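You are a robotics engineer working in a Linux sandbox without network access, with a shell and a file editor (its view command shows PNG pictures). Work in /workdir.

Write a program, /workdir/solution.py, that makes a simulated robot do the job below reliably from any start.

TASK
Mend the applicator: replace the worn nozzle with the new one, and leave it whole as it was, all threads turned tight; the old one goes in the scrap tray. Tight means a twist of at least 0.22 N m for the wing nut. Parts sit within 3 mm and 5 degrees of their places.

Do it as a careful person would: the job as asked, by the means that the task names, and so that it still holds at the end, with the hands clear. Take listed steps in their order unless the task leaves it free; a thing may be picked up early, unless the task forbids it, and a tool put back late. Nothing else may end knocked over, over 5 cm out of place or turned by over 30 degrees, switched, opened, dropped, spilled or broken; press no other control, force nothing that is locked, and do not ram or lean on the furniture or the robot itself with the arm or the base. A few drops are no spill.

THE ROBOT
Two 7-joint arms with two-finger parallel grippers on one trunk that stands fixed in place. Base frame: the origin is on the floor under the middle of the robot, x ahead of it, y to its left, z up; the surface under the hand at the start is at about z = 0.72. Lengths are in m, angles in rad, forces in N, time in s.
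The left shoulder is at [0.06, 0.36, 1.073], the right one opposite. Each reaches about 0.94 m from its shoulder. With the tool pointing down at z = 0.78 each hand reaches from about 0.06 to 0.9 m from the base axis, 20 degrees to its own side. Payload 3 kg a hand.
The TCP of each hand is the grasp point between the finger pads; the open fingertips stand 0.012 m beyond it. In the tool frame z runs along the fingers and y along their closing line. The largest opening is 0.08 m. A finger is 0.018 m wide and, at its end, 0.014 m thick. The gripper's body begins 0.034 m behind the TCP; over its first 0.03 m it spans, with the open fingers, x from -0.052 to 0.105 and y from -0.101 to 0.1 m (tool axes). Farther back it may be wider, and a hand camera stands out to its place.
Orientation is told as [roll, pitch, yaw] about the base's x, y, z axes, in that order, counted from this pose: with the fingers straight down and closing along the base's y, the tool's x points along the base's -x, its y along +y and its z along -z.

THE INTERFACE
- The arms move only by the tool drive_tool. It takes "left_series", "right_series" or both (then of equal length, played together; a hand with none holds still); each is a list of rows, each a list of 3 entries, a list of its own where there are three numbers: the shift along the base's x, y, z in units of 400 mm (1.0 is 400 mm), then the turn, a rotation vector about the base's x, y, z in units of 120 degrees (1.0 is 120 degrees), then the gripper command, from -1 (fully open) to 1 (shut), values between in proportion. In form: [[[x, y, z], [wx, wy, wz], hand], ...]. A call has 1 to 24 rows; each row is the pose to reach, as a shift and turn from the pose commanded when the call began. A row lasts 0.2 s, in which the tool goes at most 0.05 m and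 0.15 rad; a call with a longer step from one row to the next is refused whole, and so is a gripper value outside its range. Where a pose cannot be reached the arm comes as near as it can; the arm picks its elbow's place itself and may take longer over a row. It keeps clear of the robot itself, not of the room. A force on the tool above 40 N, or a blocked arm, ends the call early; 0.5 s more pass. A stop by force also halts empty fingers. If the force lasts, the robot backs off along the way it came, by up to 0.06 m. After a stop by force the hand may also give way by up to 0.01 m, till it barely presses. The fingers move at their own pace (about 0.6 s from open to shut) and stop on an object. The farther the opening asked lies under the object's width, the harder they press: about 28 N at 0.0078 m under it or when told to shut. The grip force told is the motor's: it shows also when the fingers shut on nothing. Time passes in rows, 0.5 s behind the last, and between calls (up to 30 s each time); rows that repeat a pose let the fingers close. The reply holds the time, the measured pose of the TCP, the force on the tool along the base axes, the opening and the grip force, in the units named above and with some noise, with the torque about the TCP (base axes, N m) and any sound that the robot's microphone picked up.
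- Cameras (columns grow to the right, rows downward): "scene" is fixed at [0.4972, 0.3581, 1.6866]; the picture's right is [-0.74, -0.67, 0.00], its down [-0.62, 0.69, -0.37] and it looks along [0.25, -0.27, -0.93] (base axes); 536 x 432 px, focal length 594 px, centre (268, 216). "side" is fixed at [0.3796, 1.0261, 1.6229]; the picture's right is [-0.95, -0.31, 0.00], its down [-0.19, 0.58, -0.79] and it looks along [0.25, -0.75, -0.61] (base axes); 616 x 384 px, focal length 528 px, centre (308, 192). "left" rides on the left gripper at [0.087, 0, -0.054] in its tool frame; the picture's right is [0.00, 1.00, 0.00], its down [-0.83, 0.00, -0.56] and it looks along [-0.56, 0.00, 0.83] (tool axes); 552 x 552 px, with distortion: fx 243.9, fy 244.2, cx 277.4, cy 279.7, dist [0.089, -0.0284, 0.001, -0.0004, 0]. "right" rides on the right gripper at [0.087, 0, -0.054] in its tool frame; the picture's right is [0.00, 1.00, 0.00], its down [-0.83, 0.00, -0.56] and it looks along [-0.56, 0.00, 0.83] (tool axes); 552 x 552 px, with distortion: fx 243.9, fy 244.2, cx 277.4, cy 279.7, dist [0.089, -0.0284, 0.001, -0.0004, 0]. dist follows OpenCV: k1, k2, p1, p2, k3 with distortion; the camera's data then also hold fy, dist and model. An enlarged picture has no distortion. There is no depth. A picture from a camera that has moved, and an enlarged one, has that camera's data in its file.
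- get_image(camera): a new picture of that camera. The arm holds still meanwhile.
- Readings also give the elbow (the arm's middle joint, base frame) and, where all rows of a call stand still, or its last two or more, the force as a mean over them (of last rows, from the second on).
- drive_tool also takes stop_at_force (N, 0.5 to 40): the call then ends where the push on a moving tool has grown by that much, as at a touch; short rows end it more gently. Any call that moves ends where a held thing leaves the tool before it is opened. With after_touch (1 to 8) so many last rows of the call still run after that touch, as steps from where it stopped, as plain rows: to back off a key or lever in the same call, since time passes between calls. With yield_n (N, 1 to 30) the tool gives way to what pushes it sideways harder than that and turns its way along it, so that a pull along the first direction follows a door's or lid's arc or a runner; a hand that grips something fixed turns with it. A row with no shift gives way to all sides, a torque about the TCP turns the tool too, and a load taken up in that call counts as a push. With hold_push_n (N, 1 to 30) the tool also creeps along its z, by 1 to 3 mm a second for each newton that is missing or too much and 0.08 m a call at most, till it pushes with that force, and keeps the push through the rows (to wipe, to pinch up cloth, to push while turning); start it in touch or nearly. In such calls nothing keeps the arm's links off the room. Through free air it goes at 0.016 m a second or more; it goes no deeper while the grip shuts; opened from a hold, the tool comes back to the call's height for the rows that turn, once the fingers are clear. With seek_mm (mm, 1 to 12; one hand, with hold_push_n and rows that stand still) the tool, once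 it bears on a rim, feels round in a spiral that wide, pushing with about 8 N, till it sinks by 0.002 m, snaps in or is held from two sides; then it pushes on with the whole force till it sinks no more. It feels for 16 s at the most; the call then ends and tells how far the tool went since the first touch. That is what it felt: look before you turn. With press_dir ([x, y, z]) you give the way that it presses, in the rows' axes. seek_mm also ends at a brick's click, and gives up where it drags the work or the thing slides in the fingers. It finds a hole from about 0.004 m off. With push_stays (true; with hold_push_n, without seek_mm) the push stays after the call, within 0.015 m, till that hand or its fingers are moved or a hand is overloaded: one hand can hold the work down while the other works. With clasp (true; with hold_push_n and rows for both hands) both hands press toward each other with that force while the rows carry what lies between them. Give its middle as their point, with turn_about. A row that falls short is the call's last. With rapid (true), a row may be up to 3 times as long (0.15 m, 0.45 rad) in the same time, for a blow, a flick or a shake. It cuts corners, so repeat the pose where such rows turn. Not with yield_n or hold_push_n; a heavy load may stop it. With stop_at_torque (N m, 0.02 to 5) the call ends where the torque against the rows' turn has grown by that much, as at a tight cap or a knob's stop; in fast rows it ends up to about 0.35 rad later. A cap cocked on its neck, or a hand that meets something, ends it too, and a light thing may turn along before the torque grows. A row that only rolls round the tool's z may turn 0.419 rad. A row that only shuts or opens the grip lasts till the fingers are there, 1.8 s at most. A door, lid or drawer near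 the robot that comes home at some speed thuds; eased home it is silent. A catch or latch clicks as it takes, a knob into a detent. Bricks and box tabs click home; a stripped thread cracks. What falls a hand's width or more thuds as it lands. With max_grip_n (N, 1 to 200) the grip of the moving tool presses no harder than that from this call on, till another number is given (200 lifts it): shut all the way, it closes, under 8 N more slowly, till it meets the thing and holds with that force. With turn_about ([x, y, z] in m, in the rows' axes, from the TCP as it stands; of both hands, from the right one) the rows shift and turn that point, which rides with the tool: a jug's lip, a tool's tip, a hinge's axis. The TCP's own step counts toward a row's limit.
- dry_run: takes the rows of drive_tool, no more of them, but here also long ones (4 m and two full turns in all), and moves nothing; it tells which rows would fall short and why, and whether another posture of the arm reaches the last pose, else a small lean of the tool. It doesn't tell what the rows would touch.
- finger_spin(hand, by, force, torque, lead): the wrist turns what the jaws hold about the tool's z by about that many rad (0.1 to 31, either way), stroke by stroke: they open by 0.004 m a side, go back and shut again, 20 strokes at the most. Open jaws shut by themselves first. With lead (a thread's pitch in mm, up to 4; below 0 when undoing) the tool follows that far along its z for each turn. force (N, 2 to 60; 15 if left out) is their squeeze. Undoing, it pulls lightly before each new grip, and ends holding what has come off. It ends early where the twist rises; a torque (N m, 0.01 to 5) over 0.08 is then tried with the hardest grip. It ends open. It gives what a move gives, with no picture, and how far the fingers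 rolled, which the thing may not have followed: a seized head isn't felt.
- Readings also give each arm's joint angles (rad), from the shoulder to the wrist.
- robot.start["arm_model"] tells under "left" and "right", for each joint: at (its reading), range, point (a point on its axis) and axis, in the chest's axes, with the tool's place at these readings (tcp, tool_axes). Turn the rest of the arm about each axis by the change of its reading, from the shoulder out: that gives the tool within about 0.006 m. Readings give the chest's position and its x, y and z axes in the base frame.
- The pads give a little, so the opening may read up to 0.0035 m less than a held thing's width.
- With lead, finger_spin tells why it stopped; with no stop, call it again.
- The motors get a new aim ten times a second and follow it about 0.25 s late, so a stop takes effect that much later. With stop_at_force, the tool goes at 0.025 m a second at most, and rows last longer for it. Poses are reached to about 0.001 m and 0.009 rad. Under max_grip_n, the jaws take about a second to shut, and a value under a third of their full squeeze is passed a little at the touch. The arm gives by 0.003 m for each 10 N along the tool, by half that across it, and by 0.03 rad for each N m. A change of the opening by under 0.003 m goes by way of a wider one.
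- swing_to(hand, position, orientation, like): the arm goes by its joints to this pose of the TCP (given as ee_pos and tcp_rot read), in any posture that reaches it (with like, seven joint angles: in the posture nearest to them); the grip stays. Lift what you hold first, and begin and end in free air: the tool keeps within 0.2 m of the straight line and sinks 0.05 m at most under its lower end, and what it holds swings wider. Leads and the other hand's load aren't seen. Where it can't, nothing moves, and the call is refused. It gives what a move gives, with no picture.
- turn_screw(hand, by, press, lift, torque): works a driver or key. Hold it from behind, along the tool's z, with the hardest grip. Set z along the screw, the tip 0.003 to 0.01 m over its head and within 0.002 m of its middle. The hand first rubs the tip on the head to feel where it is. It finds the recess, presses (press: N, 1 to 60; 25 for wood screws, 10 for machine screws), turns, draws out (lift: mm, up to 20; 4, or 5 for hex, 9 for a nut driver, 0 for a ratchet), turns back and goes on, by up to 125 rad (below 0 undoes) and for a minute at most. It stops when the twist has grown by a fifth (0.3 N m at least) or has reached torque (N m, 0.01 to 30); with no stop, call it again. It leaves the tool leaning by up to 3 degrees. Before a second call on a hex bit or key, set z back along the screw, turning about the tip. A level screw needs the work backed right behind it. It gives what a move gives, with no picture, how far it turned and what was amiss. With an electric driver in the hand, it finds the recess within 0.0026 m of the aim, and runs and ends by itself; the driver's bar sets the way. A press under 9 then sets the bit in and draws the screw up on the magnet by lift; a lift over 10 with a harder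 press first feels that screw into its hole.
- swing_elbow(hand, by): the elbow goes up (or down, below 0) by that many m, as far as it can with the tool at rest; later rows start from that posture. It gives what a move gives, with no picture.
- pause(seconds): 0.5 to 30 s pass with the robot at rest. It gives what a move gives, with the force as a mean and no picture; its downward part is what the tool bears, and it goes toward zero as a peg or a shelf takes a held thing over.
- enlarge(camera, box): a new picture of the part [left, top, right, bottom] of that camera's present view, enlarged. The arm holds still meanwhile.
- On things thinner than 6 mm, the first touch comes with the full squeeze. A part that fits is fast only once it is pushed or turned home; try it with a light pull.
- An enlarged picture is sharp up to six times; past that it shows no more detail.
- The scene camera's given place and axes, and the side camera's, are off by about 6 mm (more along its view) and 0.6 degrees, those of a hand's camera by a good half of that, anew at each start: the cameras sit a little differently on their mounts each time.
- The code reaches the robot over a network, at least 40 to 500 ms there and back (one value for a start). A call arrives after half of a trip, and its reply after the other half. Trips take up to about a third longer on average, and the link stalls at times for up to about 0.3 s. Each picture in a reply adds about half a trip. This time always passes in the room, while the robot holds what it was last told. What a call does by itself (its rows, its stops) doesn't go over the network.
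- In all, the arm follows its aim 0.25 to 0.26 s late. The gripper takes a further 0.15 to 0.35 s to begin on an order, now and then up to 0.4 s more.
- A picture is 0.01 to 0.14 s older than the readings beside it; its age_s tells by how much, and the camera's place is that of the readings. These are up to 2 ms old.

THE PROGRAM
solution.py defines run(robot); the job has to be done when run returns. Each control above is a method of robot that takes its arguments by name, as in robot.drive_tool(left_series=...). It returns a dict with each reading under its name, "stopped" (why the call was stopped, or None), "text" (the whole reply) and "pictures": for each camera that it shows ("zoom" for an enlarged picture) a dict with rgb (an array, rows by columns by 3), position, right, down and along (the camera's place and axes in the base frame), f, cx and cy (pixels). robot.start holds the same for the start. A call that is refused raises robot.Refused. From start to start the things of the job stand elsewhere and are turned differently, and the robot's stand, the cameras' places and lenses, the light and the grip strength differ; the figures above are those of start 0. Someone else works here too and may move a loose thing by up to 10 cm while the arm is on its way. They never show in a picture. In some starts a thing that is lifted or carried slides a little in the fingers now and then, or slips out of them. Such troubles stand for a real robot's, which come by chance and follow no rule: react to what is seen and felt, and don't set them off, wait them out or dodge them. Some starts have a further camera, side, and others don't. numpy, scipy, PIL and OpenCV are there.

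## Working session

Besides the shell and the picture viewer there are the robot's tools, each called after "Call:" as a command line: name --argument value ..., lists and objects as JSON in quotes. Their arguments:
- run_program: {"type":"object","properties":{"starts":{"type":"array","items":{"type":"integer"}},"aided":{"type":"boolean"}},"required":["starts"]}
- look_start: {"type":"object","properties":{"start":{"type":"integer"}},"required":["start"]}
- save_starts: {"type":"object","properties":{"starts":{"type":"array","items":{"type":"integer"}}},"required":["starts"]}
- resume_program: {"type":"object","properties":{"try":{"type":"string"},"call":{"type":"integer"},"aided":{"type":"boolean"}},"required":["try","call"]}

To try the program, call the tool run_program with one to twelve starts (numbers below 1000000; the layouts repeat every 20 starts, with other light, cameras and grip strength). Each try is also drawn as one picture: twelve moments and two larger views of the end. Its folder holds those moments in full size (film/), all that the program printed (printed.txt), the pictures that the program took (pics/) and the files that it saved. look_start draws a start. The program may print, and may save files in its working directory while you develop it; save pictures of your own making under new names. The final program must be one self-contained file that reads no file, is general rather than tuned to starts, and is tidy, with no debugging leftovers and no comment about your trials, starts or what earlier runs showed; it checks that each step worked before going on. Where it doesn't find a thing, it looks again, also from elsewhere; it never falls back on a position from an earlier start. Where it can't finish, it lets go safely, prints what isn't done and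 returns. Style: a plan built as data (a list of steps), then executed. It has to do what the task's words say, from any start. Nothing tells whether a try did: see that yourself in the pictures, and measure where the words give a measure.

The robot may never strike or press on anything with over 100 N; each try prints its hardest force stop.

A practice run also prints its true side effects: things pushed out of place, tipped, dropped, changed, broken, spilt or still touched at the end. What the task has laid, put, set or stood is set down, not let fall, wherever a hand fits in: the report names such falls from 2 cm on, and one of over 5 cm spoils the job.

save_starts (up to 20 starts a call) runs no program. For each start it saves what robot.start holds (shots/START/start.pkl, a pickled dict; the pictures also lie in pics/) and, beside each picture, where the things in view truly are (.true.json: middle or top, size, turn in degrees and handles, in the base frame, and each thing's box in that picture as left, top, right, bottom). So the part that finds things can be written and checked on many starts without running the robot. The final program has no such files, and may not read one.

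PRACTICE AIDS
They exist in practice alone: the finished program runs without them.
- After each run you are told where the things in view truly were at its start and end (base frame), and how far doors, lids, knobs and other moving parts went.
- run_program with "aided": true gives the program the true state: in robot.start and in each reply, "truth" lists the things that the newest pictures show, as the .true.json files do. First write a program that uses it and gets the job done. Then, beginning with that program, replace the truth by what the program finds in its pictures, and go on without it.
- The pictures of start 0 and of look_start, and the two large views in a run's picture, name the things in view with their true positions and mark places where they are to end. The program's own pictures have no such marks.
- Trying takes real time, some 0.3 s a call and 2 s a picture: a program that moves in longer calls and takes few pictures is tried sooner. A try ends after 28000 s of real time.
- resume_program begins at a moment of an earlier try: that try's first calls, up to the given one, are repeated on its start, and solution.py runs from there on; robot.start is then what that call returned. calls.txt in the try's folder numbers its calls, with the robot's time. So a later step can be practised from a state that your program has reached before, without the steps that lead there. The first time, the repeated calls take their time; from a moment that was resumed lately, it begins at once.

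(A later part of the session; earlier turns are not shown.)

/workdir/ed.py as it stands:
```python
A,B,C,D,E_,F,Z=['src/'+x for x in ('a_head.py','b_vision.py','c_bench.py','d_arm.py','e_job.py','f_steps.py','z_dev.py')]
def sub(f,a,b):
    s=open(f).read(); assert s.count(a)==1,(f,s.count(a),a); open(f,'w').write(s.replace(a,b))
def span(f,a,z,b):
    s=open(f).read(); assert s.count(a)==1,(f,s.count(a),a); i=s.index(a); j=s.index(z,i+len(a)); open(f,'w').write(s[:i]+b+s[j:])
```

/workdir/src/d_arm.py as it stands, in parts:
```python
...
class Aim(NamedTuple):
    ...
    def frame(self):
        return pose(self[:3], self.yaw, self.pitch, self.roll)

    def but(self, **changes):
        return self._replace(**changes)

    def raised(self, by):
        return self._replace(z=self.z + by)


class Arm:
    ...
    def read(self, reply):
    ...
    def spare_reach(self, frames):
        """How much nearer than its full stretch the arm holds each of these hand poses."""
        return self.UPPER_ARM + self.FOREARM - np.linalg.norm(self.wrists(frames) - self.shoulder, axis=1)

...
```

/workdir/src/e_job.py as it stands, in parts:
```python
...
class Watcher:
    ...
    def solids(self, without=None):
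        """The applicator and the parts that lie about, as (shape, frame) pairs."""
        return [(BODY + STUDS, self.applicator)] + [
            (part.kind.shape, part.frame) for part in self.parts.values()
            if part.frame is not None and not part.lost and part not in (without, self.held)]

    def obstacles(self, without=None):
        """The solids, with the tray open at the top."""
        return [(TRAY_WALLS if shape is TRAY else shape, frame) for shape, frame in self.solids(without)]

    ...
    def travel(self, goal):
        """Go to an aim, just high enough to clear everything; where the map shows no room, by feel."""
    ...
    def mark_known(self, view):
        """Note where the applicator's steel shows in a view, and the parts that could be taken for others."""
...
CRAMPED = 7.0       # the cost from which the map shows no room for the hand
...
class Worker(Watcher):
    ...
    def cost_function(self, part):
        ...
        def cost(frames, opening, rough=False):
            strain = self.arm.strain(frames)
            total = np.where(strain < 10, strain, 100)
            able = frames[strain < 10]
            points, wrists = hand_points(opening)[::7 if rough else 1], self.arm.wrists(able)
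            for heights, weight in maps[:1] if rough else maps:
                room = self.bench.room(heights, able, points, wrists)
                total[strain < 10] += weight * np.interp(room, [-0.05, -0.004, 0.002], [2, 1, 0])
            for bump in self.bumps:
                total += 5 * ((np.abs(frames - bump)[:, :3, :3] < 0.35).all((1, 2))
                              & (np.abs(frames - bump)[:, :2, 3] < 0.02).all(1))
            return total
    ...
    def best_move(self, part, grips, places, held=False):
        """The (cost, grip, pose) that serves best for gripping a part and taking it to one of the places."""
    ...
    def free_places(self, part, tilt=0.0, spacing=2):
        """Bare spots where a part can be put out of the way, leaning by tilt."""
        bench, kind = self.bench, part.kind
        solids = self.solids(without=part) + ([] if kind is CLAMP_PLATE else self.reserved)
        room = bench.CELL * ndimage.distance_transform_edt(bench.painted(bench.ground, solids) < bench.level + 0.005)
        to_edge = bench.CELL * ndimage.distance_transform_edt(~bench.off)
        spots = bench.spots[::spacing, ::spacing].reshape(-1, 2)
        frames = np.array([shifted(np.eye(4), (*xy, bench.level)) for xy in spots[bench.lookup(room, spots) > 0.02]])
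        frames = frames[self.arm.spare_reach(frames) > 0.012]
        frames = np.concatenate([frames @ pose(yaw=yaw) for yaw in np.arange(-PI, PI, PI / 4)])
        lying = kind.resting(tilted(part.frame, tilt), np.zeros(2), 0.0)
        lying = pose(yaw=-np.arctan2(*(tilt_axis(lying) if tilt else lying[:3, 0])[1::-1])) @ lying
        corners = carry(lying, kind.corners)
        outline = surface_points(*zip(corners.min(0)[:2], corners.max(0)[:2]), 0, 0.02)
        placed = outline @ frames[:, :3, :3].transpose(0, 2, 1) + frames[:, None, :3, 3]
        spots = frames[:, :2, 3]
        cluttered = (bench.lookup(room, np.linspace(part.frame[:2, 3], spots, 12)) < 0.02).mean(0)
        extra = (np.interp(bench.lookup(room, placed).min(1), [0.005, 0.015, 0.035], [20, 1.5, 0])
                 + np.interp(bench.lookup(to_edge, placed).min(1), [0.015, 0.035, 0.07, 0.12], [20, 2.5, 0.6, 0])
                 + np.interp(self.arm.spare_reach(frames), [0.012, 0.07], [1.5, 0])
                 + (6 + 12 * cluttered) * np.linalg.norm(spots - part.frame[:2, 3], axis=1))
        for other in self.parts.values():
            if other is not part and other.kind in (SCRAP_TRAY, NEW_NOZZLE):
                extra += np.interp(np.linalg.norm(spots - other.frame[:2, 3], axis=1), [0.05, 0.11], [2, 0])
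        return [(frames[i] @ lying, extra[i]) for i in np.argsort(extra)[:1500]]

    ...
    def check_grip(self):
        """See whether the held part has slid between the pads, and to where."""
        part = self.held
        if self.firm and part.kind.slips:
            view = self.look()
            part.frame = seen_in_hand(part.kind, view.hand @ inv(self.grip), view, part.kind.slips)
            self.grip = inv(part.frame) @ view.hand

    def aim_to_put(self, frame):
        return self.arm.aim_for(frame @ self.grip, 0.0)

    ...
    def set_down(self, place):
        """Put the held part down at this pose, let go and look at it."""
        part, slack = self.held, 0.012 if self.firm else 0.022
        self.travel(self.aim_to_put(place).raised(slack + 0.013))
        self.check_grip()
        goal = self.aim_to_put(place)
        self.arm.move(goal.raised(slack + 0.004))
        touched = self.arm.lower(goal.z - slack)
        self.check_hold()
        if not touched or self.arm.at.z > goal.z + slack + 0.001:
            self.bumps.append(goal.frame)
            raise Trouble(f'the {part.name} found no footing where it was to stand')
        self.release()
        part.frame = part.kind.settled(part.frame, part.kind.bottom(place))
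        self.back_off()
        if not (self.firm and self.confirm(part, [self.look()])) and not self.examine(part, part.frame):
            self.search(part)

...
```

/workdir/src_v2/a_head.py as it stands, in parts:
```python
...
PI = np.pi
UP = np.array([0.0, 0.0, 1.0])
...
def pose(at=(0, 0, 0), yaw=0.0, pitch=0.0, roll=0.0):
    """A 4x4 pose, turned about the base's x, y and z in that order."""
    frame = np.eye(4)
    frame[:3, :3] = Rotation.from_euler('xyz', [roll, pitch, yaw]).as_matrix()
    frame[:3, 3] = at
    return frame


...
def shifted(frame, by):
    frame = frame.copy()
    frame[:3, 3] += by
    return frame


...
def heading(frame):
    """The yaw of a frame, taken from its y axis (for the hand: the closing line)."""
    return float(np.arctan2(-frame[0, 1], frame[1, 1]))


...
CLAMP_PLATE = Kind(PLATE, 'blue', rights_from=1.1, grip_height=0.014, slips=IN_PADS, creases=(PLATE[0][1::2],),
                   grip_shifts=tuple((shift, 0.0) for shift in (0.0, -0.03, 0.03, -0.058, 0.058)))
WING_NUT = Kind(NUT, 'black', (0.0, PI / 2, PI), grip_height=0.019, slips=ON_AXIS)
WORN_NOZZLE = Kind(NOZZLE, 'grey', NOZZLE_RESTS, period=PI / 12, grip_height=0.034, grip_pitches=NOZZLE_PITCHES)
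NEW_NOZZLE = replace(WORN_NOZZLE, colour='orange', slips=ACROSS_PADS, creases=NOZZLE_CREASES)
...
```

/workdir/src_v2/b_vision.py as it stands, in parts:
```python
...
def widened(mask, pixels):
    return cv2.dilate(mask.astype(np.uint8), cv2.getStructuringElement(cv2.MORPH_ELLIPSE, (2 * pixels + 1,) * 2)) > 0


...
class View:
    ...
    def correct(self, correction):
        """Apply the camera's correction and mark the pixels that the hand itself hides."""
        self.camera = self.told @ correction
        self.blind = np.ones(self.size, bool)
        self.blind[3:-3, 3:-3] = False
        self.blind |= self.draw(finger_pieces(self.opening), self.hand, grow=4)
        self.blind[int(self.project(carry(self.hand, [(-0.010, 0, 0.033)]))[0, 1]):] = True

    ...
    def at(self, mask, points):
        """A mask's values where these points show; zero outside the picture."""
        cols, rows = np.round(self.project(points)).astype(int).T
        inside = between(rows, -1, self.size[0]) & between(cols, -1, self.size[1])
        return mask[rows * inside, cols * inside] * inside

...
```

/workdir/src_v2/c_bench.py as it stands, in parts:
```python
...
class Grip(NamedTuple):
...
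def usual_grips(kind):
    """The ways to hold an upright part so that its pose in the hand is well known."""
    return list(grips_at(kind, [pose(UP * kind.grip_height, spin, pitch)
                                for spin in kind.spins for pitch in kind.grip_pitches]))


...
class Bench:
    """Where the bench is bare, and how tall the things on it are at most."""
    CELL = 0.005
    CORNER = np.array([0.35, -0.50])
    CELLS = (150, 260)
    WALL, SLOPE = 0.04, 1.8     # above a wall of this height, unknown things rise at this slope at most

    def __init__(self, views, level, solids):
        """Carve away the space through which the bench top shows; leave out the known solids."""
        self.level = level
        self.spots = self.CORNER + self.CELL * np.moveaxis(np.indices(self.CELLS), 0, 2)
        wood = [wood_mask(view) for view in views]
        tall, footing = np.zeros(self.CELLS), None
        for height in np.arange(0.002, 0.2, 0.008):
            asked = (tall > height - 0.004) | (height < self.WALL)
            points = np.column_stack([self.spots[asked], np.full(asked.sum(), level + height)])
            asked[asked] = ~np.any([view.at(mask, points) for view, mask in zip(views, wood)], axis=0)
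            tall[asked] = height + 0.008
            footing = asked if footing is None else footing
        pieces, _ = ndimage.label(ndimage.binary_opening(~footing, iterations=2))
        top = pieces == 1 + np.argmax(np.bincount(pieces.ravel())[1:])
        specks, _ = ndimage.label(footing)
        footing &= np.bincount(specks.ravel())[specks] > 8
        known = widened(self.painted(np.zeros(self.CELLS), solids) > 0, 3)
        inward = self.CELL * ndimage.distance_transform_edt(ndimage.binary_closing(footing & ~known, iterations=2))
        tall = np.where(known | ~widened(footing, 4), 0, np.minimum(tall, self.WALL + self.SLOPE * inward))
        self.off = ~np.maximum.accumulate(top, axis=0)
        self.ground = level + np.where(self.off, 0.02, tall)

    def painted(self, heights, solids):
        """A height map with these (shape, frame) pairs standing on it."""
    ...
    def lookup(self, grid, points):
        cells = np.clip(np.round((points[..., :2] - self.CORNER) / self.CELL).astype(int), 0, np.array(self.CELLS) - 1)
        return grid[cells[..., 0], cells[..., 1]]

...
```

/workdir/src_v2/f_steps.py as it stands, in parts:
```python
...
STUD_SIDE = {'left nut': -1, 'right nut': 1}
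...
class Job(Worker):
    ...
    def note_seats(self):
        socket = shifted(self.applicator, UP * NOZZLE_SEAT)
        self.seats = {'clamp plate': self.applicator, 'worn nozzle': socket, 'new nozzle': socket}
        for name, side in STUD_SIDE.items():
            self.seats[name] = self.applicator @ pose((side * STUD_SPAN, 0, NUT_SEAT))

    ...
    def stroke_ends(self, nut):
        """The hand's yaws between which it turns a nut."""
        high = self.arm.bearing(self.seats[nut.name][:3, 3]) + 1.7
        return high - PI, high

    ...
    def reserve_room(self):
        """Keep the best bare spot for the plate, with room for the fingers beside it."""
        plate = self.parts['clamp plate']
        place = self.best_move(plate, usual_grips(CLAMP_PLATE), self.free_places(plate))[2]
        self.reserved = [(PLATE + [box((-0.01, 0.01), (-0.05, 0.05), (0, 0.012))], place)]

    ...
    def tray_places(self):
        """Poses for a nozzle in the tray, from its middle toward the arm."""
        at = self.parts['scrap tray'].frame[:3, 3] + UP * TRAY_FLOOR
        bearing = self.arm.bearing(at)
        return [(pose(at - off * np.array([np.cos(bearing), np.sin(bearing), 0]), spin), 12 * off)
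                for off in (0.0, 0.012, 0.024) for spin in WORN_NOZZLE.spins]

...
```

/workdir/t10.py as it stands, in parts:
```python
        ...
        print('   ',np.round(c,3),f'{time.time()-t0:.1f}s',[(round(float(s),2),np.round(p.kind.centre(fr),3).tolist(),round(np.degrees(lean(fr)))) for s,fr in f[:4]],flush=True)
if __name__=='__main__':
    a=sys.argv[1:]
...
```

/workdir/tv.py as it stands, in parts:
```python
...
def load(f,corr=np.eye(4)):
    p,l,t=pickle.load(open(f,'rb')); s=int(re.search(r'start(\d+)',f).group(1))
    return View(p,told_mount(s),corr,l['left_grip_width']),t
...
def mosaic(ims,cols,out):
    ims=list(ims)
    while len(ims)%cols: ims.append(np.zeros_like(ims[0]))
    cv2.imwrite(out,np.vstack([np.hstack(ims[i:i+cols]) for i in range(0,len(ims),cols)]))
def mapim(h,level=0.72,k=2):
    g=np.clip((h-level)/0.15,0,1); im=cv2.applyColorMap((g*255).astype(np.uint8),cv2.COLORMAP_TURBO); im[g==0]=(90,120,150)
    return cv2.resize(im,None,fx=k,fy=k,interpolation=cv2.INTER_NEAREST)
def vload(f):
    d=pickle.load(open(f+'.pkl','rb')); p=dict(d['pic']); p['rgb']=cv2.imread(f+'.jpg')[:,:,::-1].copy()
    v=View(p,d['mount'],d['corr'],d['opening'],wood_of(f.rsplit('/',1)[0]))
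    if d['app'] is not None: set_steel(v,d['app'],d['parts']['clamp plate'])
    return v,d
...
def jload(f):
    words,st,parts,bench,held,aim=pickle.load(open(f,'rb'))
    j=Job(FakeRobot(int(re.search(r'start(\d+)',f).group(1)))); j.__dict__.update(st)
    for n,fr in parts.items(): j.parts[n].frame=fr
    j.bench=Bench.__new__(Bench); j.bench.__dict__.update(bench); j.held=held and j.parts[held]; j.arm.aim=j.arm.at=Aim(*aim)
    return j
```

```bash
cd /workdir && awk '/^\[7[3-9] /' runs/030_start21/log.txt | cut -c1-260; echo; awk '/===== start the left/,/===== run the left/' runs/030_start21/log.txt | grep -v "check_hold\|picture$" | cut -c1-230 | head -50; python3 - <<'E'
exec(open('tv.py').read())
j=jload(sorted(glob.glob('runs/030_start21/state*.pkl'))[1])
m=mapim(j.bench.painted(j.bench.ground,j.obstacles())[40:122,140:222],k=7)[:552,:552]
fs=sorted(glob.glob('runs/030_start21/v*.jpg')); print([f[-7:-4] for f in fs])
mosaic([m,cv2.imread('runs/030_start21/v076.jpg'),cv2.imread('runs/030_start21/v087.jpg')],3,'view/a.png')
E
```

```text
[73 179s]   drive 18  [0.7474, 0.3545, 0.8438] [0.0, 0.0, -0.429] F [-0.6, -0.9, -0.4] T 0.04 w 0.0161 [[0.2, 0.7, -0.2, 1.6, 0.2, 0.8, -0.5]]
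[74 183s]   drive 17  [0.7598, 0.4, 0.7842] [0.003, -0.005, -2.355] F [0.1, -0.2, -0.7] T -0.01 w 0.0161 [[-0.2, 0.9, 0.2, 1.5, -0.2, 0.8, -2.3]]
[74 183s] check_hold  left nut at [0.7598 0.4    0.778 ] yaw -134.9 lean 0.3 | err [ 0.8 -0.  -0. ] true yaw -156.0 tilt 0   
[75 184s]   drive 3  [0.7598, 0.3994, 0.7649] [-0.002, 0.002, -2.354] F [-0.3, 0.1, -0.2] T 0.01 w 0.0161 [[-0.2, 0.9, 0.1, 1.5, -0.2, 0.7, -2.3]]
[75 184s] check_hold  left nut at [0.7598 0.3994 0.7587] yaw -134.9 lean 0.2 | err [0.8 0.4 0.7] true yaw -156.0 tilt 0   
[76 184s] picture
[76 184s] check_grip  left nut at [0.7595 0.4001 0.7589] yaw -157.1 lean 0.3 | err [0.5 1.1 0.9] true yaw -156.0 tilt 0  inhand [ -0.    0.  -18.5] 
[77 186s]   drive 3  [0.7594, 0.3951, 0.7568] [0.014, 0.01, -2.0] F [-6.1, -7.9, 4.5] T -0.63 w 0.0161 [[-0.1, 0.9, 0.1, 1.5, -0.1, 0.7, -2.0]]
[78 187s]   drive 15 {'stop_at_force': 4} [0.76, 0.3946, 0.7559] [0.018, 0.012, -1.997] F [-0.4, 0.3, -1.2] T 0.0 w 0.0161 [[-0.1, 0.9, 0.1, 1.5, -0.1, 0.7, -2.0], "stopped in row 3 (left hand): the force on the tool changed by as much as was asked; the comman
[78 187s] check_hold  left nut at [0.7601 0.3946 0.7501] yaw -136.6 lean 1.3 | err [0.1 0.6 1.1] true yaw -136.0 tilt 1   
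[79 189s]   drive 9 {'stop_at_force': 15} [0.7598, 0.3948, 0.7959] [0.018, 0.012, -1.998] F [-0.1, -0.4, -0.2] T 0.02 w 0.0161 [[-0.1, 0.8, 0.1, 1.6, -0.1, 0.7, -2.0]]
[79 189s] check_hold  left nut at [0.7599 0.3948 0.7901] yaw -136.7 lean 1.3 | err [-0.1  0.8  1.1] true yaw -136.0 tilt 1   
[79 189s] take  left nut at [0.7599 0.3948 0.7901] yaw -136.7 lean 1.3 | err [-0.1  0.8  1.1] true yaw -136.0 tilt 1  inhand [ -0.    0.  -18.5] 
[79 189s] best_move left nut 0.1s cost 2.5 w 0.016 [0.76  0.395 0.796] [-114.0, 1.0, 1.0] -> [0.77  0.42  0.739] [22.0, -0.0, -0.0] tilt 0

[203 448s] ===== start the left nut on its stud
[203 448s] best_move left nut 0.0s cost 16.6 w 0.018 [0.771 0.421 0.739] [1.0, -0.0, -0.0] -> [0.735 0.306 0.827] [-87.0, 0.0, 0.0] tilt 0
[203 448s] best_move left nut 1.0s cost 4.4 w 0.018 [0.771 0.421 0.739] [24.0, 0.0, 0.0] -> [0.63  0.3   0.739] [-22.0, 0.0, 0.0] tilt 0
[204 456s]   drive 20  [0.7713, 0.4202, 0.7935] [0.005, 0.003, 0.422] F [-0.2, -0.8, -0.4] T -0.04 w 0.0349 [[0.3, 0.9, -0.4, 1.5, 0.5, 0.9, 0.1]]
[205 456s] confirm False left nut at [0.7706 0.4208 0.7331] yaw 1.4 lean 0.0 | err [  1.6 -58.2   0.1] true yaw 1.0 tilt 0 agree 0.00  
[206 457s]   drive 3  [0.7695, 0.4211, 0.9103] [0.005, 0.003, 0.422] F [0.2, -0.5, -1.6] T -0.02 w 0.0349 [[0.3, 0.7, -0.5, 1.5, 0.4, 1.0, 0.1]]
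[207 461s]   drive 14  [0.7729, 0.3846, 0.9096] [-0.002, 0.002, 1.634] F [-0.4, -0.6, 0.1] T 0.01 w 0.0798 [[0.5, 0.8, -0.7, 1.5, 0.6, 1.1, 1.3]]
[209 465s]   drive 16  [0.7362, 0.4143, 0.9107] [-0.002, 0.0, 0.183] F [-0.5, 0.2, 0.3] T -0.01 w 0.0798 [[0.3, 0.6, -0.5, 1.7, 0.4, 0.9, -0.1]]
[211 469s]   drive 16  [0.7596, 0.455, 0.9094] [0.002, 0.005, -1.267] F [0.1, 0.5, 0.3] T -0.01 w 0.0798 [[0.1, 0.7, -0.2, 1.5, 0.2, 1.0, -1.5]]
[213 473s]   drive 16  [0.8029, 0.4351, 0.9103] [-0.003, 0.0, -2.712] F [0.9, 0.9, -0.4] T -0.03 w 0.0798 [[-0.1, 0.8, 0.0, 1.3, -0.0, 1.1, -2.8]]
[214 473s] sightings left nut 6.0s [(0.59, [0.835, 0.397, 0.795], 90), (0.58, [0.835, 0.397, 0.795], 98), (0.55, [0.838, 0.405, 0.792], 90), (0.54, [0.833, 0.391, 0.786], 90), (0.54, [0.837, 0.404, 0.793], 94)]
[214 473s] sightings left nut 5.3s [(0.86, [0.769, 0.48, 0.733], 0), (0.86, [0.769, 0.48, 0.733], 0), (0.86, [0.769, 0.48, 0.733], 0), (0.83, [0.769, 0.48, 0.734], 0), (0.83, [0.769, 0.48, 0.734], 0)]
[215 487s]   drive 8  [0.7711, 0.4811, 0.7957] [0.0, 0.0, -2.634] F [0.7, -0.3, -0.2] T 0.02 w 0.0798 [[-0.2, 0.9, 0.0, 1.4, -0.0, 0.8, -2.8]]
[217 491s]   drive 16  [0.7692, 0.4819, 0.8259] [0.0, 0.0, -1.18] F [-0.2, -0.1, 0.1] T -0.02 w 0.0798 [[0.0, 0.9, -0.3, 1.5, 0.3, 0.9, -1.5]]
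[219 496s]   drive 16  [0.768, 0.4803, 0.796] [0.002, 0.005, 0.269] F [0.0, -1.0, 0.2] T -0.01 w 0.0798 [[0.2, 1.0, -0.5, 1.4, 0.5, 0.9, -0.2]]
[221 500s]   drive 16  [0.7695, 0.4779, 0.8262] [-0.004, 0.002, 1.715] F [-0.4, 0.4, 1.0] T -0.02 w 0.0798 [[0.4, 1.0, -0.7, 1.4, 0.8, 1.0, 1.2]]
[222 500s] sightings left nut 5.6s [(0.8, [0.769, 0.48, 0.733], 0), (0.8, [0.769, 0.48, 0.733], 0), (0.78, [0.769, 0.48, 0.733], 0), (0.78, [0.769, 0.48, 0.733], 0), (0.76, [0.769, 0.48, 0.733], 1)]
[222 500s] examine True left nut at [0.7694 0.4798 0.733 ] yaw 1.1 lean 0.0 | err [0.4 0.8 0. ] true yaw 1.0 tilt 0   
[222 500s] search  left nut at [0.7694 0.4798 0.733 ] yaw 1.1 lean 0.0 | err [0.4 0.8 0. ] true yaw 1.0 tilt 0   
[222 500s] best_move left nut 0.0s cost 1.0 w 0.018 [0.769 0.48  0.739] [1.0, 0.0, 0.0] -> [0.735 0.306 0.827] [-87.0, 0.0, 0.0] tilt 0
[223 510s]   drive 18  [0.7695, 0.4796, 0.7941] [0.002, 0.004, 0.021] F [-0.6, 0.6, -0.7] T 0.0 w 0.0345 [[0.2, 1.0, -0.5, 1.4, 0.5, 0.9, -0.4]]
[224 511s]   drive 1  [0.7695, 0.4796, 0.7942] [0.002, 0.004, 0.023] F [-0.6, 0.4, -0.7] T -0.01 w 0.0345 [[0.2, 1.0, -0.5, 1.4, 0.5, 0.9, -0.4]]
[225 513s]   drive 12 {'stop_at_force': 5} [0.7691, 0.4794, 0.7614] [-0.002, -0.005, 0.021] F [-0.8, 0.0, 0.1] T 0.03 w 0.0345 [[0.2, 1.0, -0.4, 1.4, 0.5, 0.8, -0.4], "stopped in row 9 (left hand): the force on the tool changed by
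[225 513s] take TROUBLE the hand met something on its way down
[226 515s]   drive 1  [0.7692, 0.4794, 0.7612] [-0.002, -0.009, 0.023] F [-2.7, 0.3, -0.2] T 0.03 w 0.0514 [[0.2, 1.0, -0.4, 1.4, 0.5, 0.8, -0.4]]
[227 517s]   drive 9 {'stop_at_force': 15} [0.7699, 0.4798, 0.8014] [-0.002, -0.004, 0.021] F [-0.6, 0.6, -0.4] T 0.0 w 0.0514 [[0.2, 0.9, -0.4, 1.4, 0.5, 0.9, -0.4]]
[228 518s]   drive 3  [0.7704, 0.4801, 0.9087] [-0.002, -0.004, 0.021] F [0.4, -0.4, -0.3] T -0.01 w 0.0514 [[0.2, 0.8, -0.5, 1.4, 0.4, 1.0, -0.4]]
[229 523s]   drive 18  [0.7751, 0.4439, 0.9102] [-0.002, 0.004, 1.716] F [0.9, -0.3, 0.3] T -0.01 w 0.0776 [[0.4, 0.9, -0.8, 1.4, 0.6, 1.1, 1.3]]
[231 527s]   drive 16  [0.7346, 0.4699, 0.9107] [0.0, 0.0, 0.267] F [0.2, -0.5, -0.3] T -0.01 w 0.0776 [[0.3, 0.7, -0.6, 1.6, 0.4, 1.0, -0.1]]
[233 531s]   drive 16  [0.7552, 0.5126, 0.91] [0.002, 0.005, -1.183] F [0.7, 0.7, 0.3] T 0.0 w 0.0776 [[0.0, 0.7, -0.3, 1.5, 0.2, 1.0, -1.5]]
[235 535s]   drive 16  [0.8002, 0.4979, 0.9109] [-0.002, 0.001, -2.634] F [0.1, -0.1, 0.2] T -0.04 w 0.0776 [[-0.2, 0.8, -0.0, 1.2, 0.0, 1.1, -2.8]]
[236 535s] sightings left nut 5.5s [(0.56, [0.837, 0.406, 0.791], 90), (0.55, [0.837, 0.406, 0.79], 84), (0.54, [0.829, 0.408, 0.796], 95), (0.53, [0.83, 0.41, 0.791], 90), (0.51, [0.834, 0.414, 0.786], 71)]
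[236 535s] sightings left nut 5.1s [(0.9, [0.769, 0.48, 0.733], 0), (0.9, [0.769, 0.48, 0.733], 0), (0.87, [0.769, 0.48, 0.734], 0), (0.87, [0.769, 0.48, 0.734], 0), (0.86, [0.769, 0.48, 0.734], 2)]
[237 548s]   drive 7  [0.7701, 0.4816, 0.796] [0.003, 0.0, -2.632] F [-0.2, -0.1, -0.3] T 0.02 w 0.0776 [[-0.1, 0.9, -0.0, 1.4, 0.1, 0.8, -2.8]]
[239 553s]   drive 16  [0.7691, 0.4817, 0.8264] [0.0, -0.002, -1.185] F [-0.2, 0.6, 0.3] T -0.05 w 0.0801 [[0.1, 0.9, -0.3, 1.5, 0.3, 0.9, -1.5]]
[241 557s]   drive 16  [0.7676, 0.4806, 0.7958] [0.0, 0.0, 0.271] F [-0.6, -0.9, 0.4] T 0.0 w 0.0801 [[0.2, 1.0, -0.5, 1.4, 0.6, 0.9, -0.2]]
[243 561s]   drive 16  [0.7688, 0.4783, 0.8274] [0.0, 0.0, 1.716] F [0.1, -0.3, 0.1] T -0.01 w 0.0801 [[0.4, 1.0, -0.8, 1.4, 0.8, 1.0, 1.2]]
[244 561s] sightings left nut 5.7s [(0.78, [0.769, 0.48, 0.733], 0), (0.76, [0.769, 0.48, 0.733], 0), (0.74, [0.769, 0.48, 0.733], 1), (0.69, [0.769, 0.48, 0.734], 177), (0.67, [0.77, 0.479, 0.733], 90)]
[244 561s] examine True left nut at [0.7694 0.4799 0.7331] yaw 1.0 lean 0.0 | err [0.4 0.9 0.1] true yaw 1.0 tilt 0   
[244 561s] search  left nut at [0.7694 0.4799 0.7331] yaw 1.0 lean 0.0 | err [0.4 0.9 0.1] true yaw 1.0 tilt 0   
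[244 561s] best_move left nut 0.0s cost 6.0 w 0.018 [0.769 0.48  0.739] [1.0, -0.0, 0.0] -> [0.735 0.306 0.827] [-87.0, 0.0, 0.0] tilt 0
[245 571s]   drive 18  [0.7698, 0.4801, 0.7945] [0.002, 0.0, 0.015] F [-0.1, -0.3, -1.4] T -0.03 w 0.0349 [[0.2, 1.0, -0.5, 1.4, 0.5, 0.9, -0.4]]
[246 571s] confirm True left nut at [0.7693 0.4795 0.7331] yaw 0.6 lean 0.0 | err [0.3 0.5 0.1] true yaw 1.0 tilt 0 agree 0.79  
[247 572s]   drive 1  [0.7694, 0.4791, 0.7945] [0.002, 0.0, 0.009] F [-0.6, 0.1, 0.6] T 0.01 w 0.0349 [[0.2, 1.0, -0.5, 1.4, 0.5, 0.9, -0.4]]
[248 575s]   drive 12 {'stop_at_force': 5} [0.7698, 0.4794, 0.765] [0.002, -0.002, 0.007] F [-0.4, -0.4, -0.1] T 0.02 w 0.0349 [[0.2, 1.0, -0.5, 1.4, 0.6, 0.8, -0.4], "stopped in row 8 (left hand): the force on the tool changed by
[248 575s] take TROUBLE the hand met something on its way down
[249 576s]   drive 1  [0.7691, 0.4796, 0.7646] [0.002, -0.002, 0.007] F [0.7, -0.1, 0.3] T 0.0 w 0.052 [[0.2, 1.0, -0.5, 1.4, 0.6, 0.8, -0.4]]
[250 578s]   drive 9 {'stop_at_force': 15} [0.7687, 0.479, 0.8047] [0.002, -0.002, 0.007] F [0.1, -1.2, 0.2] T -0.01 w 0.052 [[0.2, 1.0, -0.5, 1.4, 0.5, 0.9, -0.4]]
[251 580s]   drive 3  [0.7694, 0.4795, 0.9103] [0.004, -0.002, 0.007] F [0.5, -0.2, 0.4] T 0.05 w 0.052 [[0.3, 0.8, -0.6, 1.4, 0.4, 1.0, -0.4]]
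[252 584s]   drive 18  [0.7744, 0.4441, 0.9106] [0.0, 0.002, 1.719] F [-0.5, 0.1, -0.1] T -0.03 w 0.078 [[0.5, 0.9, -0.8, 1.4, 0.7, 1.1, 1.3]]
['003', '005', '007', '009', '011', '013', '015', '017', '019', '024', '026', '029', '076', '082', '087', '089', '135', '140', '143', '147', '151', '156', '164', '171', '173', '177', '181', '187', '189', '193', '197', '203', '205', '208', '210', '212', '214', '216', '218', '220', '222', '230', '232', '234', '236', '238', '240', '242', '244', '246', '253', '255', '257', '259', '261', '263', '265', '267', '269', '281', '283', '285', '287', '290', '294', '298', '333', '337', '341', '378', '395', '414', '425', '427', '429', '431', '433', '435', '437', '439']
```

View /workdir/view/a.png

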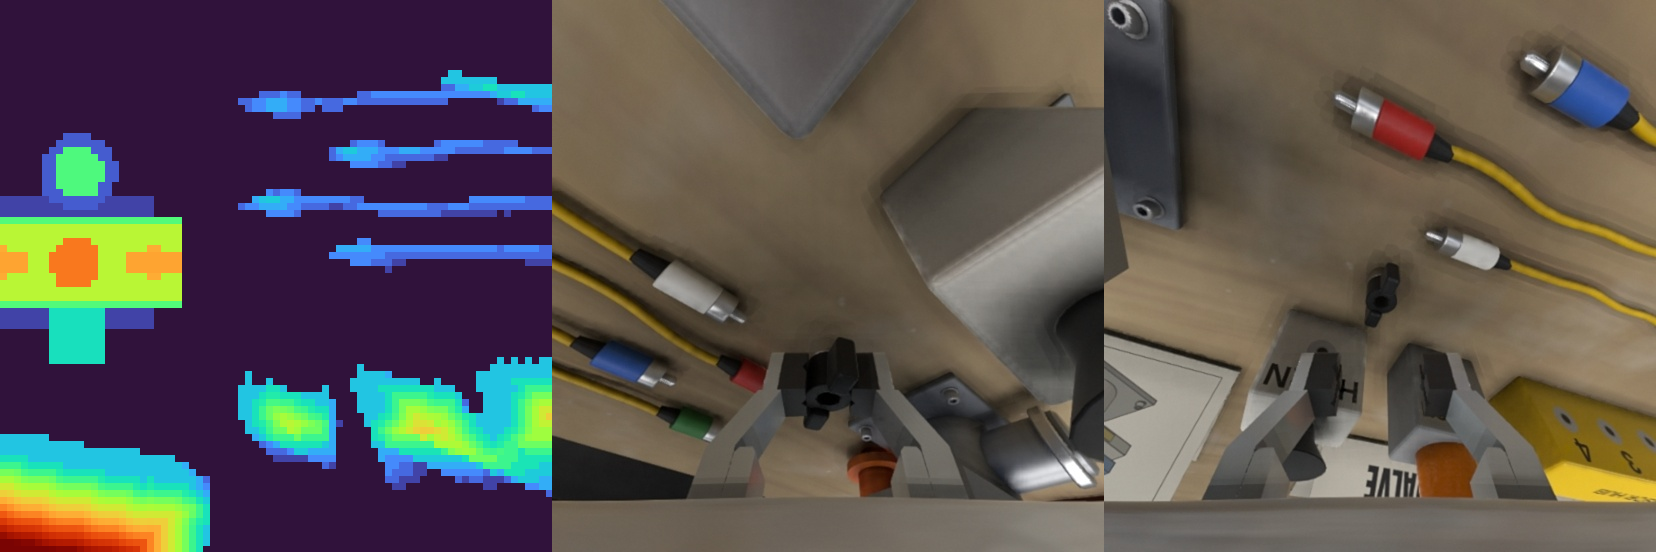

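```bash
cd /workdir && cat > t12.py <<'E'
exec(open('tv.py').read())
def survey_views(run):
    R='runs/'+run; fs=sorted(f[:-4] for f in glob.glob(R+'/v*.jpg'))
    VD=[vload(f) for f in fs if pickle.load(open(f+'.pkl','rb'))['app'] is None]
    j=jload(sorted(glob.glob(R+'/state*.pkl'))[1]); views=[v for v,d in VD]
    for v in views: v.correct(j.correction); j.mark_known(v)
    return j,views
if __name__=='__main__':
    ims=[]
    for run in ('030_start21','030_start26','030_start30','030_start31'):
        j,views=survey_views(run)
        for w,s in ((0.04,1.8),(0.06,4),(0.2,4)):
            Bench.WALL0=w
            src=open('src/c_bench.py').read().replace('self.WALL + self.SLOPE * inward',f'{w}+{s}*inward'); ns=dict(globals()); exec(src,ns)
            b=ns['Bench'](views,j.level,j.solids()); ims.append(mapim(b.painted(b.ground,j.obstacles())[25:130,50:230],k=3))
    mosaic(ims,3,'view/a.png')
    cv2.imwrite('view/b.png',cv2.resize(cv2.imread('shots/1/pics/000_side.png') if glob.glob('shots/1/pics/000_side.png') else cv2.imread('start0/pics/000_side.png'),None,fx=2,fy=2))
E
python3 t12.py
```

```text
(no output)
```

View /workdir/view/a.png

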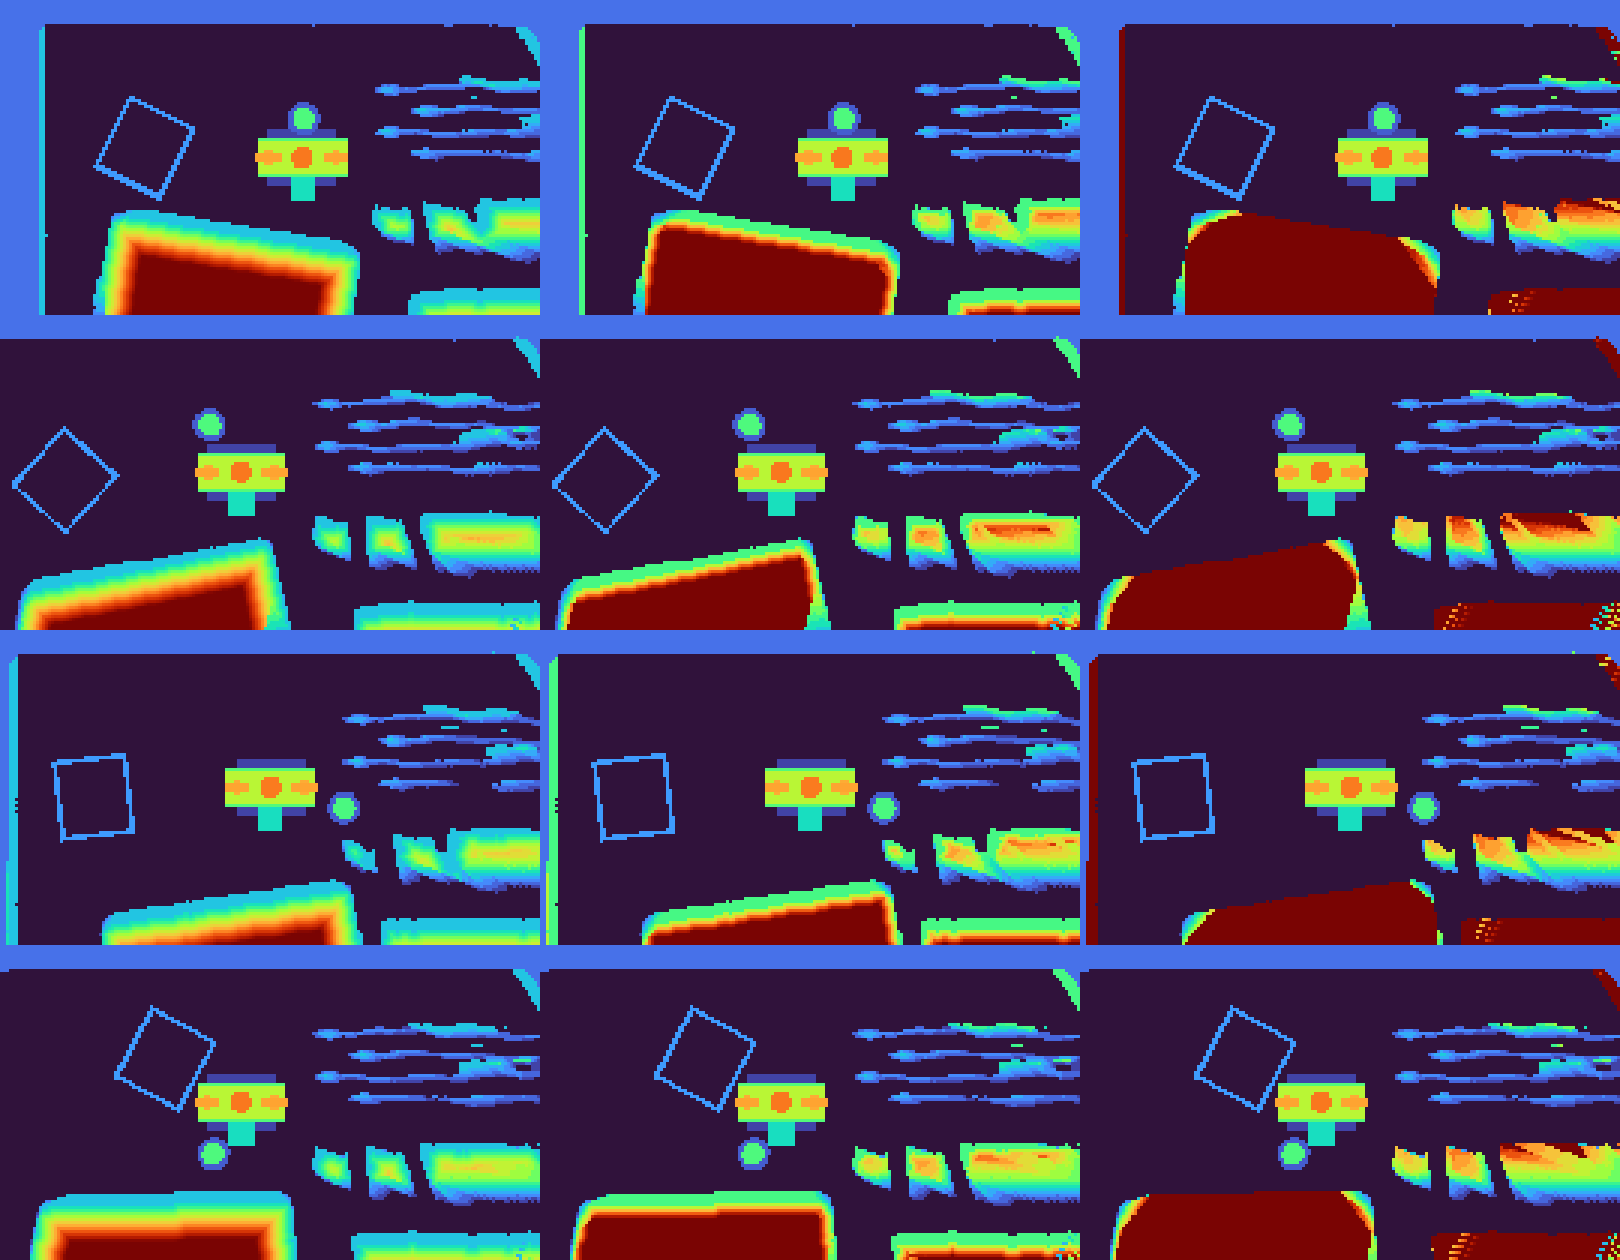

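View /workdir/view/b.png

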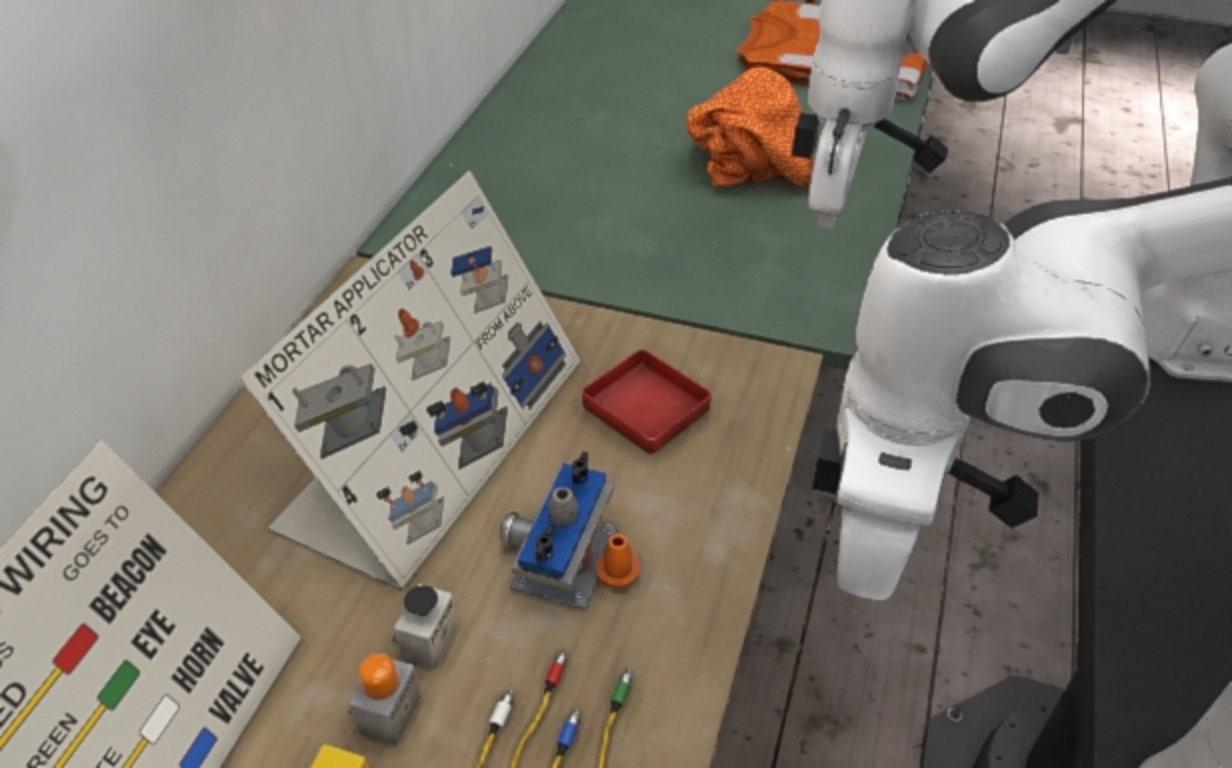

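```bash
cd /workdir && python3 - <<'E'
exec(open('ed.py').read())
sub(C,"    WALL, SLOPE = 0.04, 1.8     # above a wall of this height, unknown things rise at this slope at most\n",
      "    WALL, SLOPE = 0.04, 1.8     # above a wall of this height, a broad thing rises at this slope at most\n")
sub(C,"""        tall = np.where(known | ~widened(footing, 4), 0, np.minimum(tall, self.WALL + self.SLOPE * inward))
""","""        broad = self.CELL * ndimage.distance_transform_edt(inward < 0.06) < 0.09
        slim = np.interp(ndimage.maximum_filter(inward, 9), [0.008, 0.015], [self.WALL, 0.11])
        tall = np.minimum(tall, np.where(broad, self.WALL + self.SLOPE * inward, slim))
        tall = np.where(known | ~widened(footing, 4), 0, tall)
""")
sub(E_,"""        to_edge = bench.CELL * ndimage.distance_transform_edt(~bench.off)
""","""        to_edge = bench.CELL * ndimage.distance_transform_edt(~bench.off)
        to_others = bench.CELL * ndimage.distance_transform_edt(bench.off | (bench.ground < bench.level + 0.012))
""")
sub(E_,"""                 + np.interp(self.arm.spare_reach(frames), [0.012, 0.07], [1.5, 0])
""","""                 + np.interp(bench.lookup(to_others, spots), [0.03, 0.11], [4, 0])
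                 + np.interp(self.arm.spare_reach(frames), [0.012, 0.07], [1.5, 0])
""")
sub(E_,"total += 5 * ((np.abs(frames - bump)","total += CRAMPED * ((np.abs(frames - bump)")
sub(E_,"""        self.travel(self.aim_to_put(place).raised(slack + 0.013))
        self.check_grip()
        goal = self.aim_to_put(place)
""","""        self.travel(self.aim_to_put(place).raised(slack + 0.013))
        self.check_grip()
        goal = self.aim_to_put(place @ pose(yaw=self.firm * (self.arm.aim.yaw - self.aim_to_put(place).yaw)))
""")
E
cat > t11.py <<'E'
# offline: where would the nuts and the plate be put on each layout
exec(open('t12.py').read().split("if __name__")[0])
ims=[]
for run in sys.argv[1:]:
    j,views=survey_views(run); j.bench=Bench(views,j.level,j.solids())
    j.reserved=[]; j.bumps=[]; j.note_seats()
    j.reserve_room(); out=f'{run} app {j.applicator[1,3]:.2f} noz {np.round(j.parts["new nozzle"].frame[:2,3],2)} plate {np.round(j.reserved[0][1][:2,3],2)} {np.degrees(heading(j.reserved[0][1])):.0f}'
    for n in STUD_SIDE:
        p=j.parts[n]; p.frame=shifted(p.frame,UP*0.022); j.held=p; j.grip=pose(UP*0.019); j.width=0.017; j.arm.at=j.arm.at.but(opening=0.017)
        g=Grip(j.grip,0.017,0.034,0); c,_,fr=j.best_move(p,[g],j.free_places(p),held=True); j.held=None; p.frame=fr
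        out+=f' | {np.round(fr[:2,3],2)} {c:.1f}'
    p=j.parts['clamp plate']; c,g,fr=j.best_move(p,usual_grips(CLAMP_PLATE),j.free_places(p)); p.frame=fr; out+=f' | plate {np.round(fr[:2,3],2)} {c:.1f}'
    p=j.parts['worn nozzle']; c,g,fr=j.best_move(p,usual_grips(WORN_NOZZLE),j.tray_places()); out+=f' worn {c:.1f}'; p.frame=fr
    p=j.parts['new nozzle']; c,g,fr=j.best_move(p,usual_grips(NEW_NOZZLE),[(j.seats['new nozzle']@pose(yaw=y),0) for y in NEW_NOZZLE.spins]); out+=f' noz {c:.1f}'
    ims.append(mapim(j.bench.painted(j.bench.ground,j.obstacles())[25:125,50:200],k=2))
    p.frame=fr; p=j.parts['clamp plate']; out+=f' back {j.best_move(p,usual_grips(CLAMP_PLATE),[(j.applicator,0)])[0]:.1f}'; p.frame=j.applicator
    for n in STUD_SIDE:
        p=j.parts[n]; hi=j.stroke_ends(p)[1]; out+=f' {j.best_move(p,usual_grips(WING_NUT),[(pose(j.seats[n][:3,3]+0.008*UP,hi+s),0) for s in (0,PI)])[0]:.1f}'; p.frame=j.seats[n]
    print(out,flush=True)
mosaic(ims,4,'view/places.png')
E
timeout 570 python3 t11.py 030_start{20..31} 017_start{12,14,17,18,19} 015_start1{5,6} 014_start13
```

```text
030_start20 app 0.25 noz [0.61 0.14] plate [0.62 0.01] -90 | [0.63 0.28] 2.7 | [0.58 0.23] 3.7 | plate [0.62 0.01] 5.7 worn 0.0 noz 0.0 back 2.6 0.2 0.3
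030_start21 app 0.25 noz [0.67 0.25] plate [0.61 0.13] -90 | [0.59 0.27] 4.4 | [0.72 0.11] 2.8 | plate [0.61 0.13] 5.2 worn 0.1 noz 0.0 back 2.6 0.2 1.5
030_start22 app 0.25 noz [0.6  0.24] plate [0.66 0.11] 0 | [0.71 0.04] 5.7 | [0.57 0.17] 5.5 | plate [0.66 0.11] 6.5 worn 0.0 noz 0.0 back 3.5 0.3 0.3
030_start23 app 0.20 noz [0.6  0.07] plate [ 0.69 -0.  ] 0 | [0.63 0.21] 1.8 | [ 0.61 -0.09] 4.0 | plate [ 0.69 -0.  ] 5.9 worn 0.9 noz 0.0 back 3.6 0.2 0.2
030_start24 app 0.20 noz [0.66 0.2 ] plate [0.66 0.03] -90 | [0.59 0.09] 3.8 | [ 0.74 -0.01] 3.0 | plate [0.66 0.03] 4.8 worn 0.3 noz 0.0 back 2.6 0.3 0.8
030_start25 app 0.20 noz [0.63 0.02] plate [0.74 0.03] -45 | [0.63 0.21] 1.7 | [0.63 0.15] 1.6 | plate [0.74 0.03] 5.8 worn 0.2 noz 0.0 back 2.5 0.2 0.6
030_start26 app 0.15 noz [0.66 0.1 ] plate [ 0.67 -0.03] 45 | [0.58 0.17] 3.2 | [0.59 0.01] 2.9 | plate [ 0.67 -0.03] 5.3 worn 1.2 noz 0.0 back 3.6 0.3 0.6
030_start27 app 0.15 noz [0.61 0.2 ] plate [0.58 0.08] -90 | [ 0.62 -0.09] 5.5 | [ 0.57 -0.04] 5.3 | plate [0.58 0.08] 6.8 worn 0.1 noz 0.0 back 2.6 1.1 0.3
030_start28 app 0.20 noz [0.82 0.06] plate [0.66 0.03] -90 | [0.63 0.21] 1.7 | [0.63 0.15] 1.6 | plate [0.66 0.03] 4.8 worn 1.7 noz 0.7 back 2.6 0.2 0.6
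030_start29 app 0.20 noz [0.59 0.21] plate [0.6  0.07] -90 | [0.67 0.05] 5.1 | [ 0.59 -0.09] 3.9 | plate [0.59 0.07] 6.1 worn 0.2 noz 0.0 back 2.6 12.9 12.9
030_start30 app 0.20 noz [0.77 0.32] plate [0.63 0.06] -90 | [0.63 0.21] 1.7 | [0.71 0.02] 1.7 | plate [0.63 0.06] 5.0 worn 0.8 noz 1.2 back 2.6 0.2 1.5
030_start31 app 0.15 noz [0.82 0.1 ] plate [0.58 0.17] -90 | [ 0.62 -0.09] 5.4 | [ 0.62 -0.16] 5.4 | plate [0.58 0.17] 7.5 worn 0.0 noz 1.9 back 2.6 0.3 0.2
017_start12 app 0.20 noz [0.61 0.12] plate [0.7  0.02] 45 | [0.58 0.22] 3.4 | [0.6  0.02] 2.9 | plate [0.7  0.02] 4.9 worn 0.3 noz 0.0 back 2.6 0.3 0.3
017_start14 app 0.20 noz [ 0.63 -0.01] plate [0.58 0.2 ] -90 | [0.64 0.1 ] 3.0 | [0.73 0.03] 2.0 | plate [0.58 0.2 ] 6.3 worn 1.7 noz 0.0 back 2.6 0.4 1.2
017_start17 app 0.20 noz [0.61 0.07] plate [ 0.68 -0.01] -0 | [0.63 0.21] 1.7 | [0.72 0.06] 3.6 | plate [ 0.68 -0.02] 6.1 worn 0.9 noz 0.0 back 2.6 0.2 1.5
017_start18 app 0.20 noz [ 0.59 -0.06] plate [0.62 0.08] -90 | [0.63 0.21] 1.7 | [0.7  0.04] 1.2 | plate [0.62 0.08] 5.0 worn 0.8 noz 0.0 back 2.6 0.2 0.3
017_start19 app 0.20 noz [0.64 0.05] plate [0.58 0.2 ] -90 | [0.64 0.24] 4.5 | [0.72 0.06] 3.8 | plate [0.58 0.15] 7.6 worn 0.3 noz 0.0 back 2.6 0.3 1.5
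015_start15 app 0.15 noz [0.67 0.16] plate [ 0.58 -0.15] -90 | [0.6  0.09] 3.6 | [0.59 0.15] 4.6 | plate [ 0.58 -0.15] 10.1 worn 0.1 noz 0.0 back 2.6 0.8 0.2
015_start16 app 0.20 noz [ 0.79 -0.03] plate [0.64 0.05] -90 | [0.63 0.21] 1.7 | [0.64 0.15] 2.7 | plate [0.65 0.06] 5.3 worn 0.0 noz 0.8 back 2.6 0.2 0.4
014_start13 app 0.15 noz [0.86 0.16] plate [0.58 0.15] -90 | [0.64 0.05] 2.9 | [0.65 0.1 ] 3.8 | plate [0.58 0.15] 7.3 worn 0.0 noz 2.0 back 2.6 1.3 1.6
```

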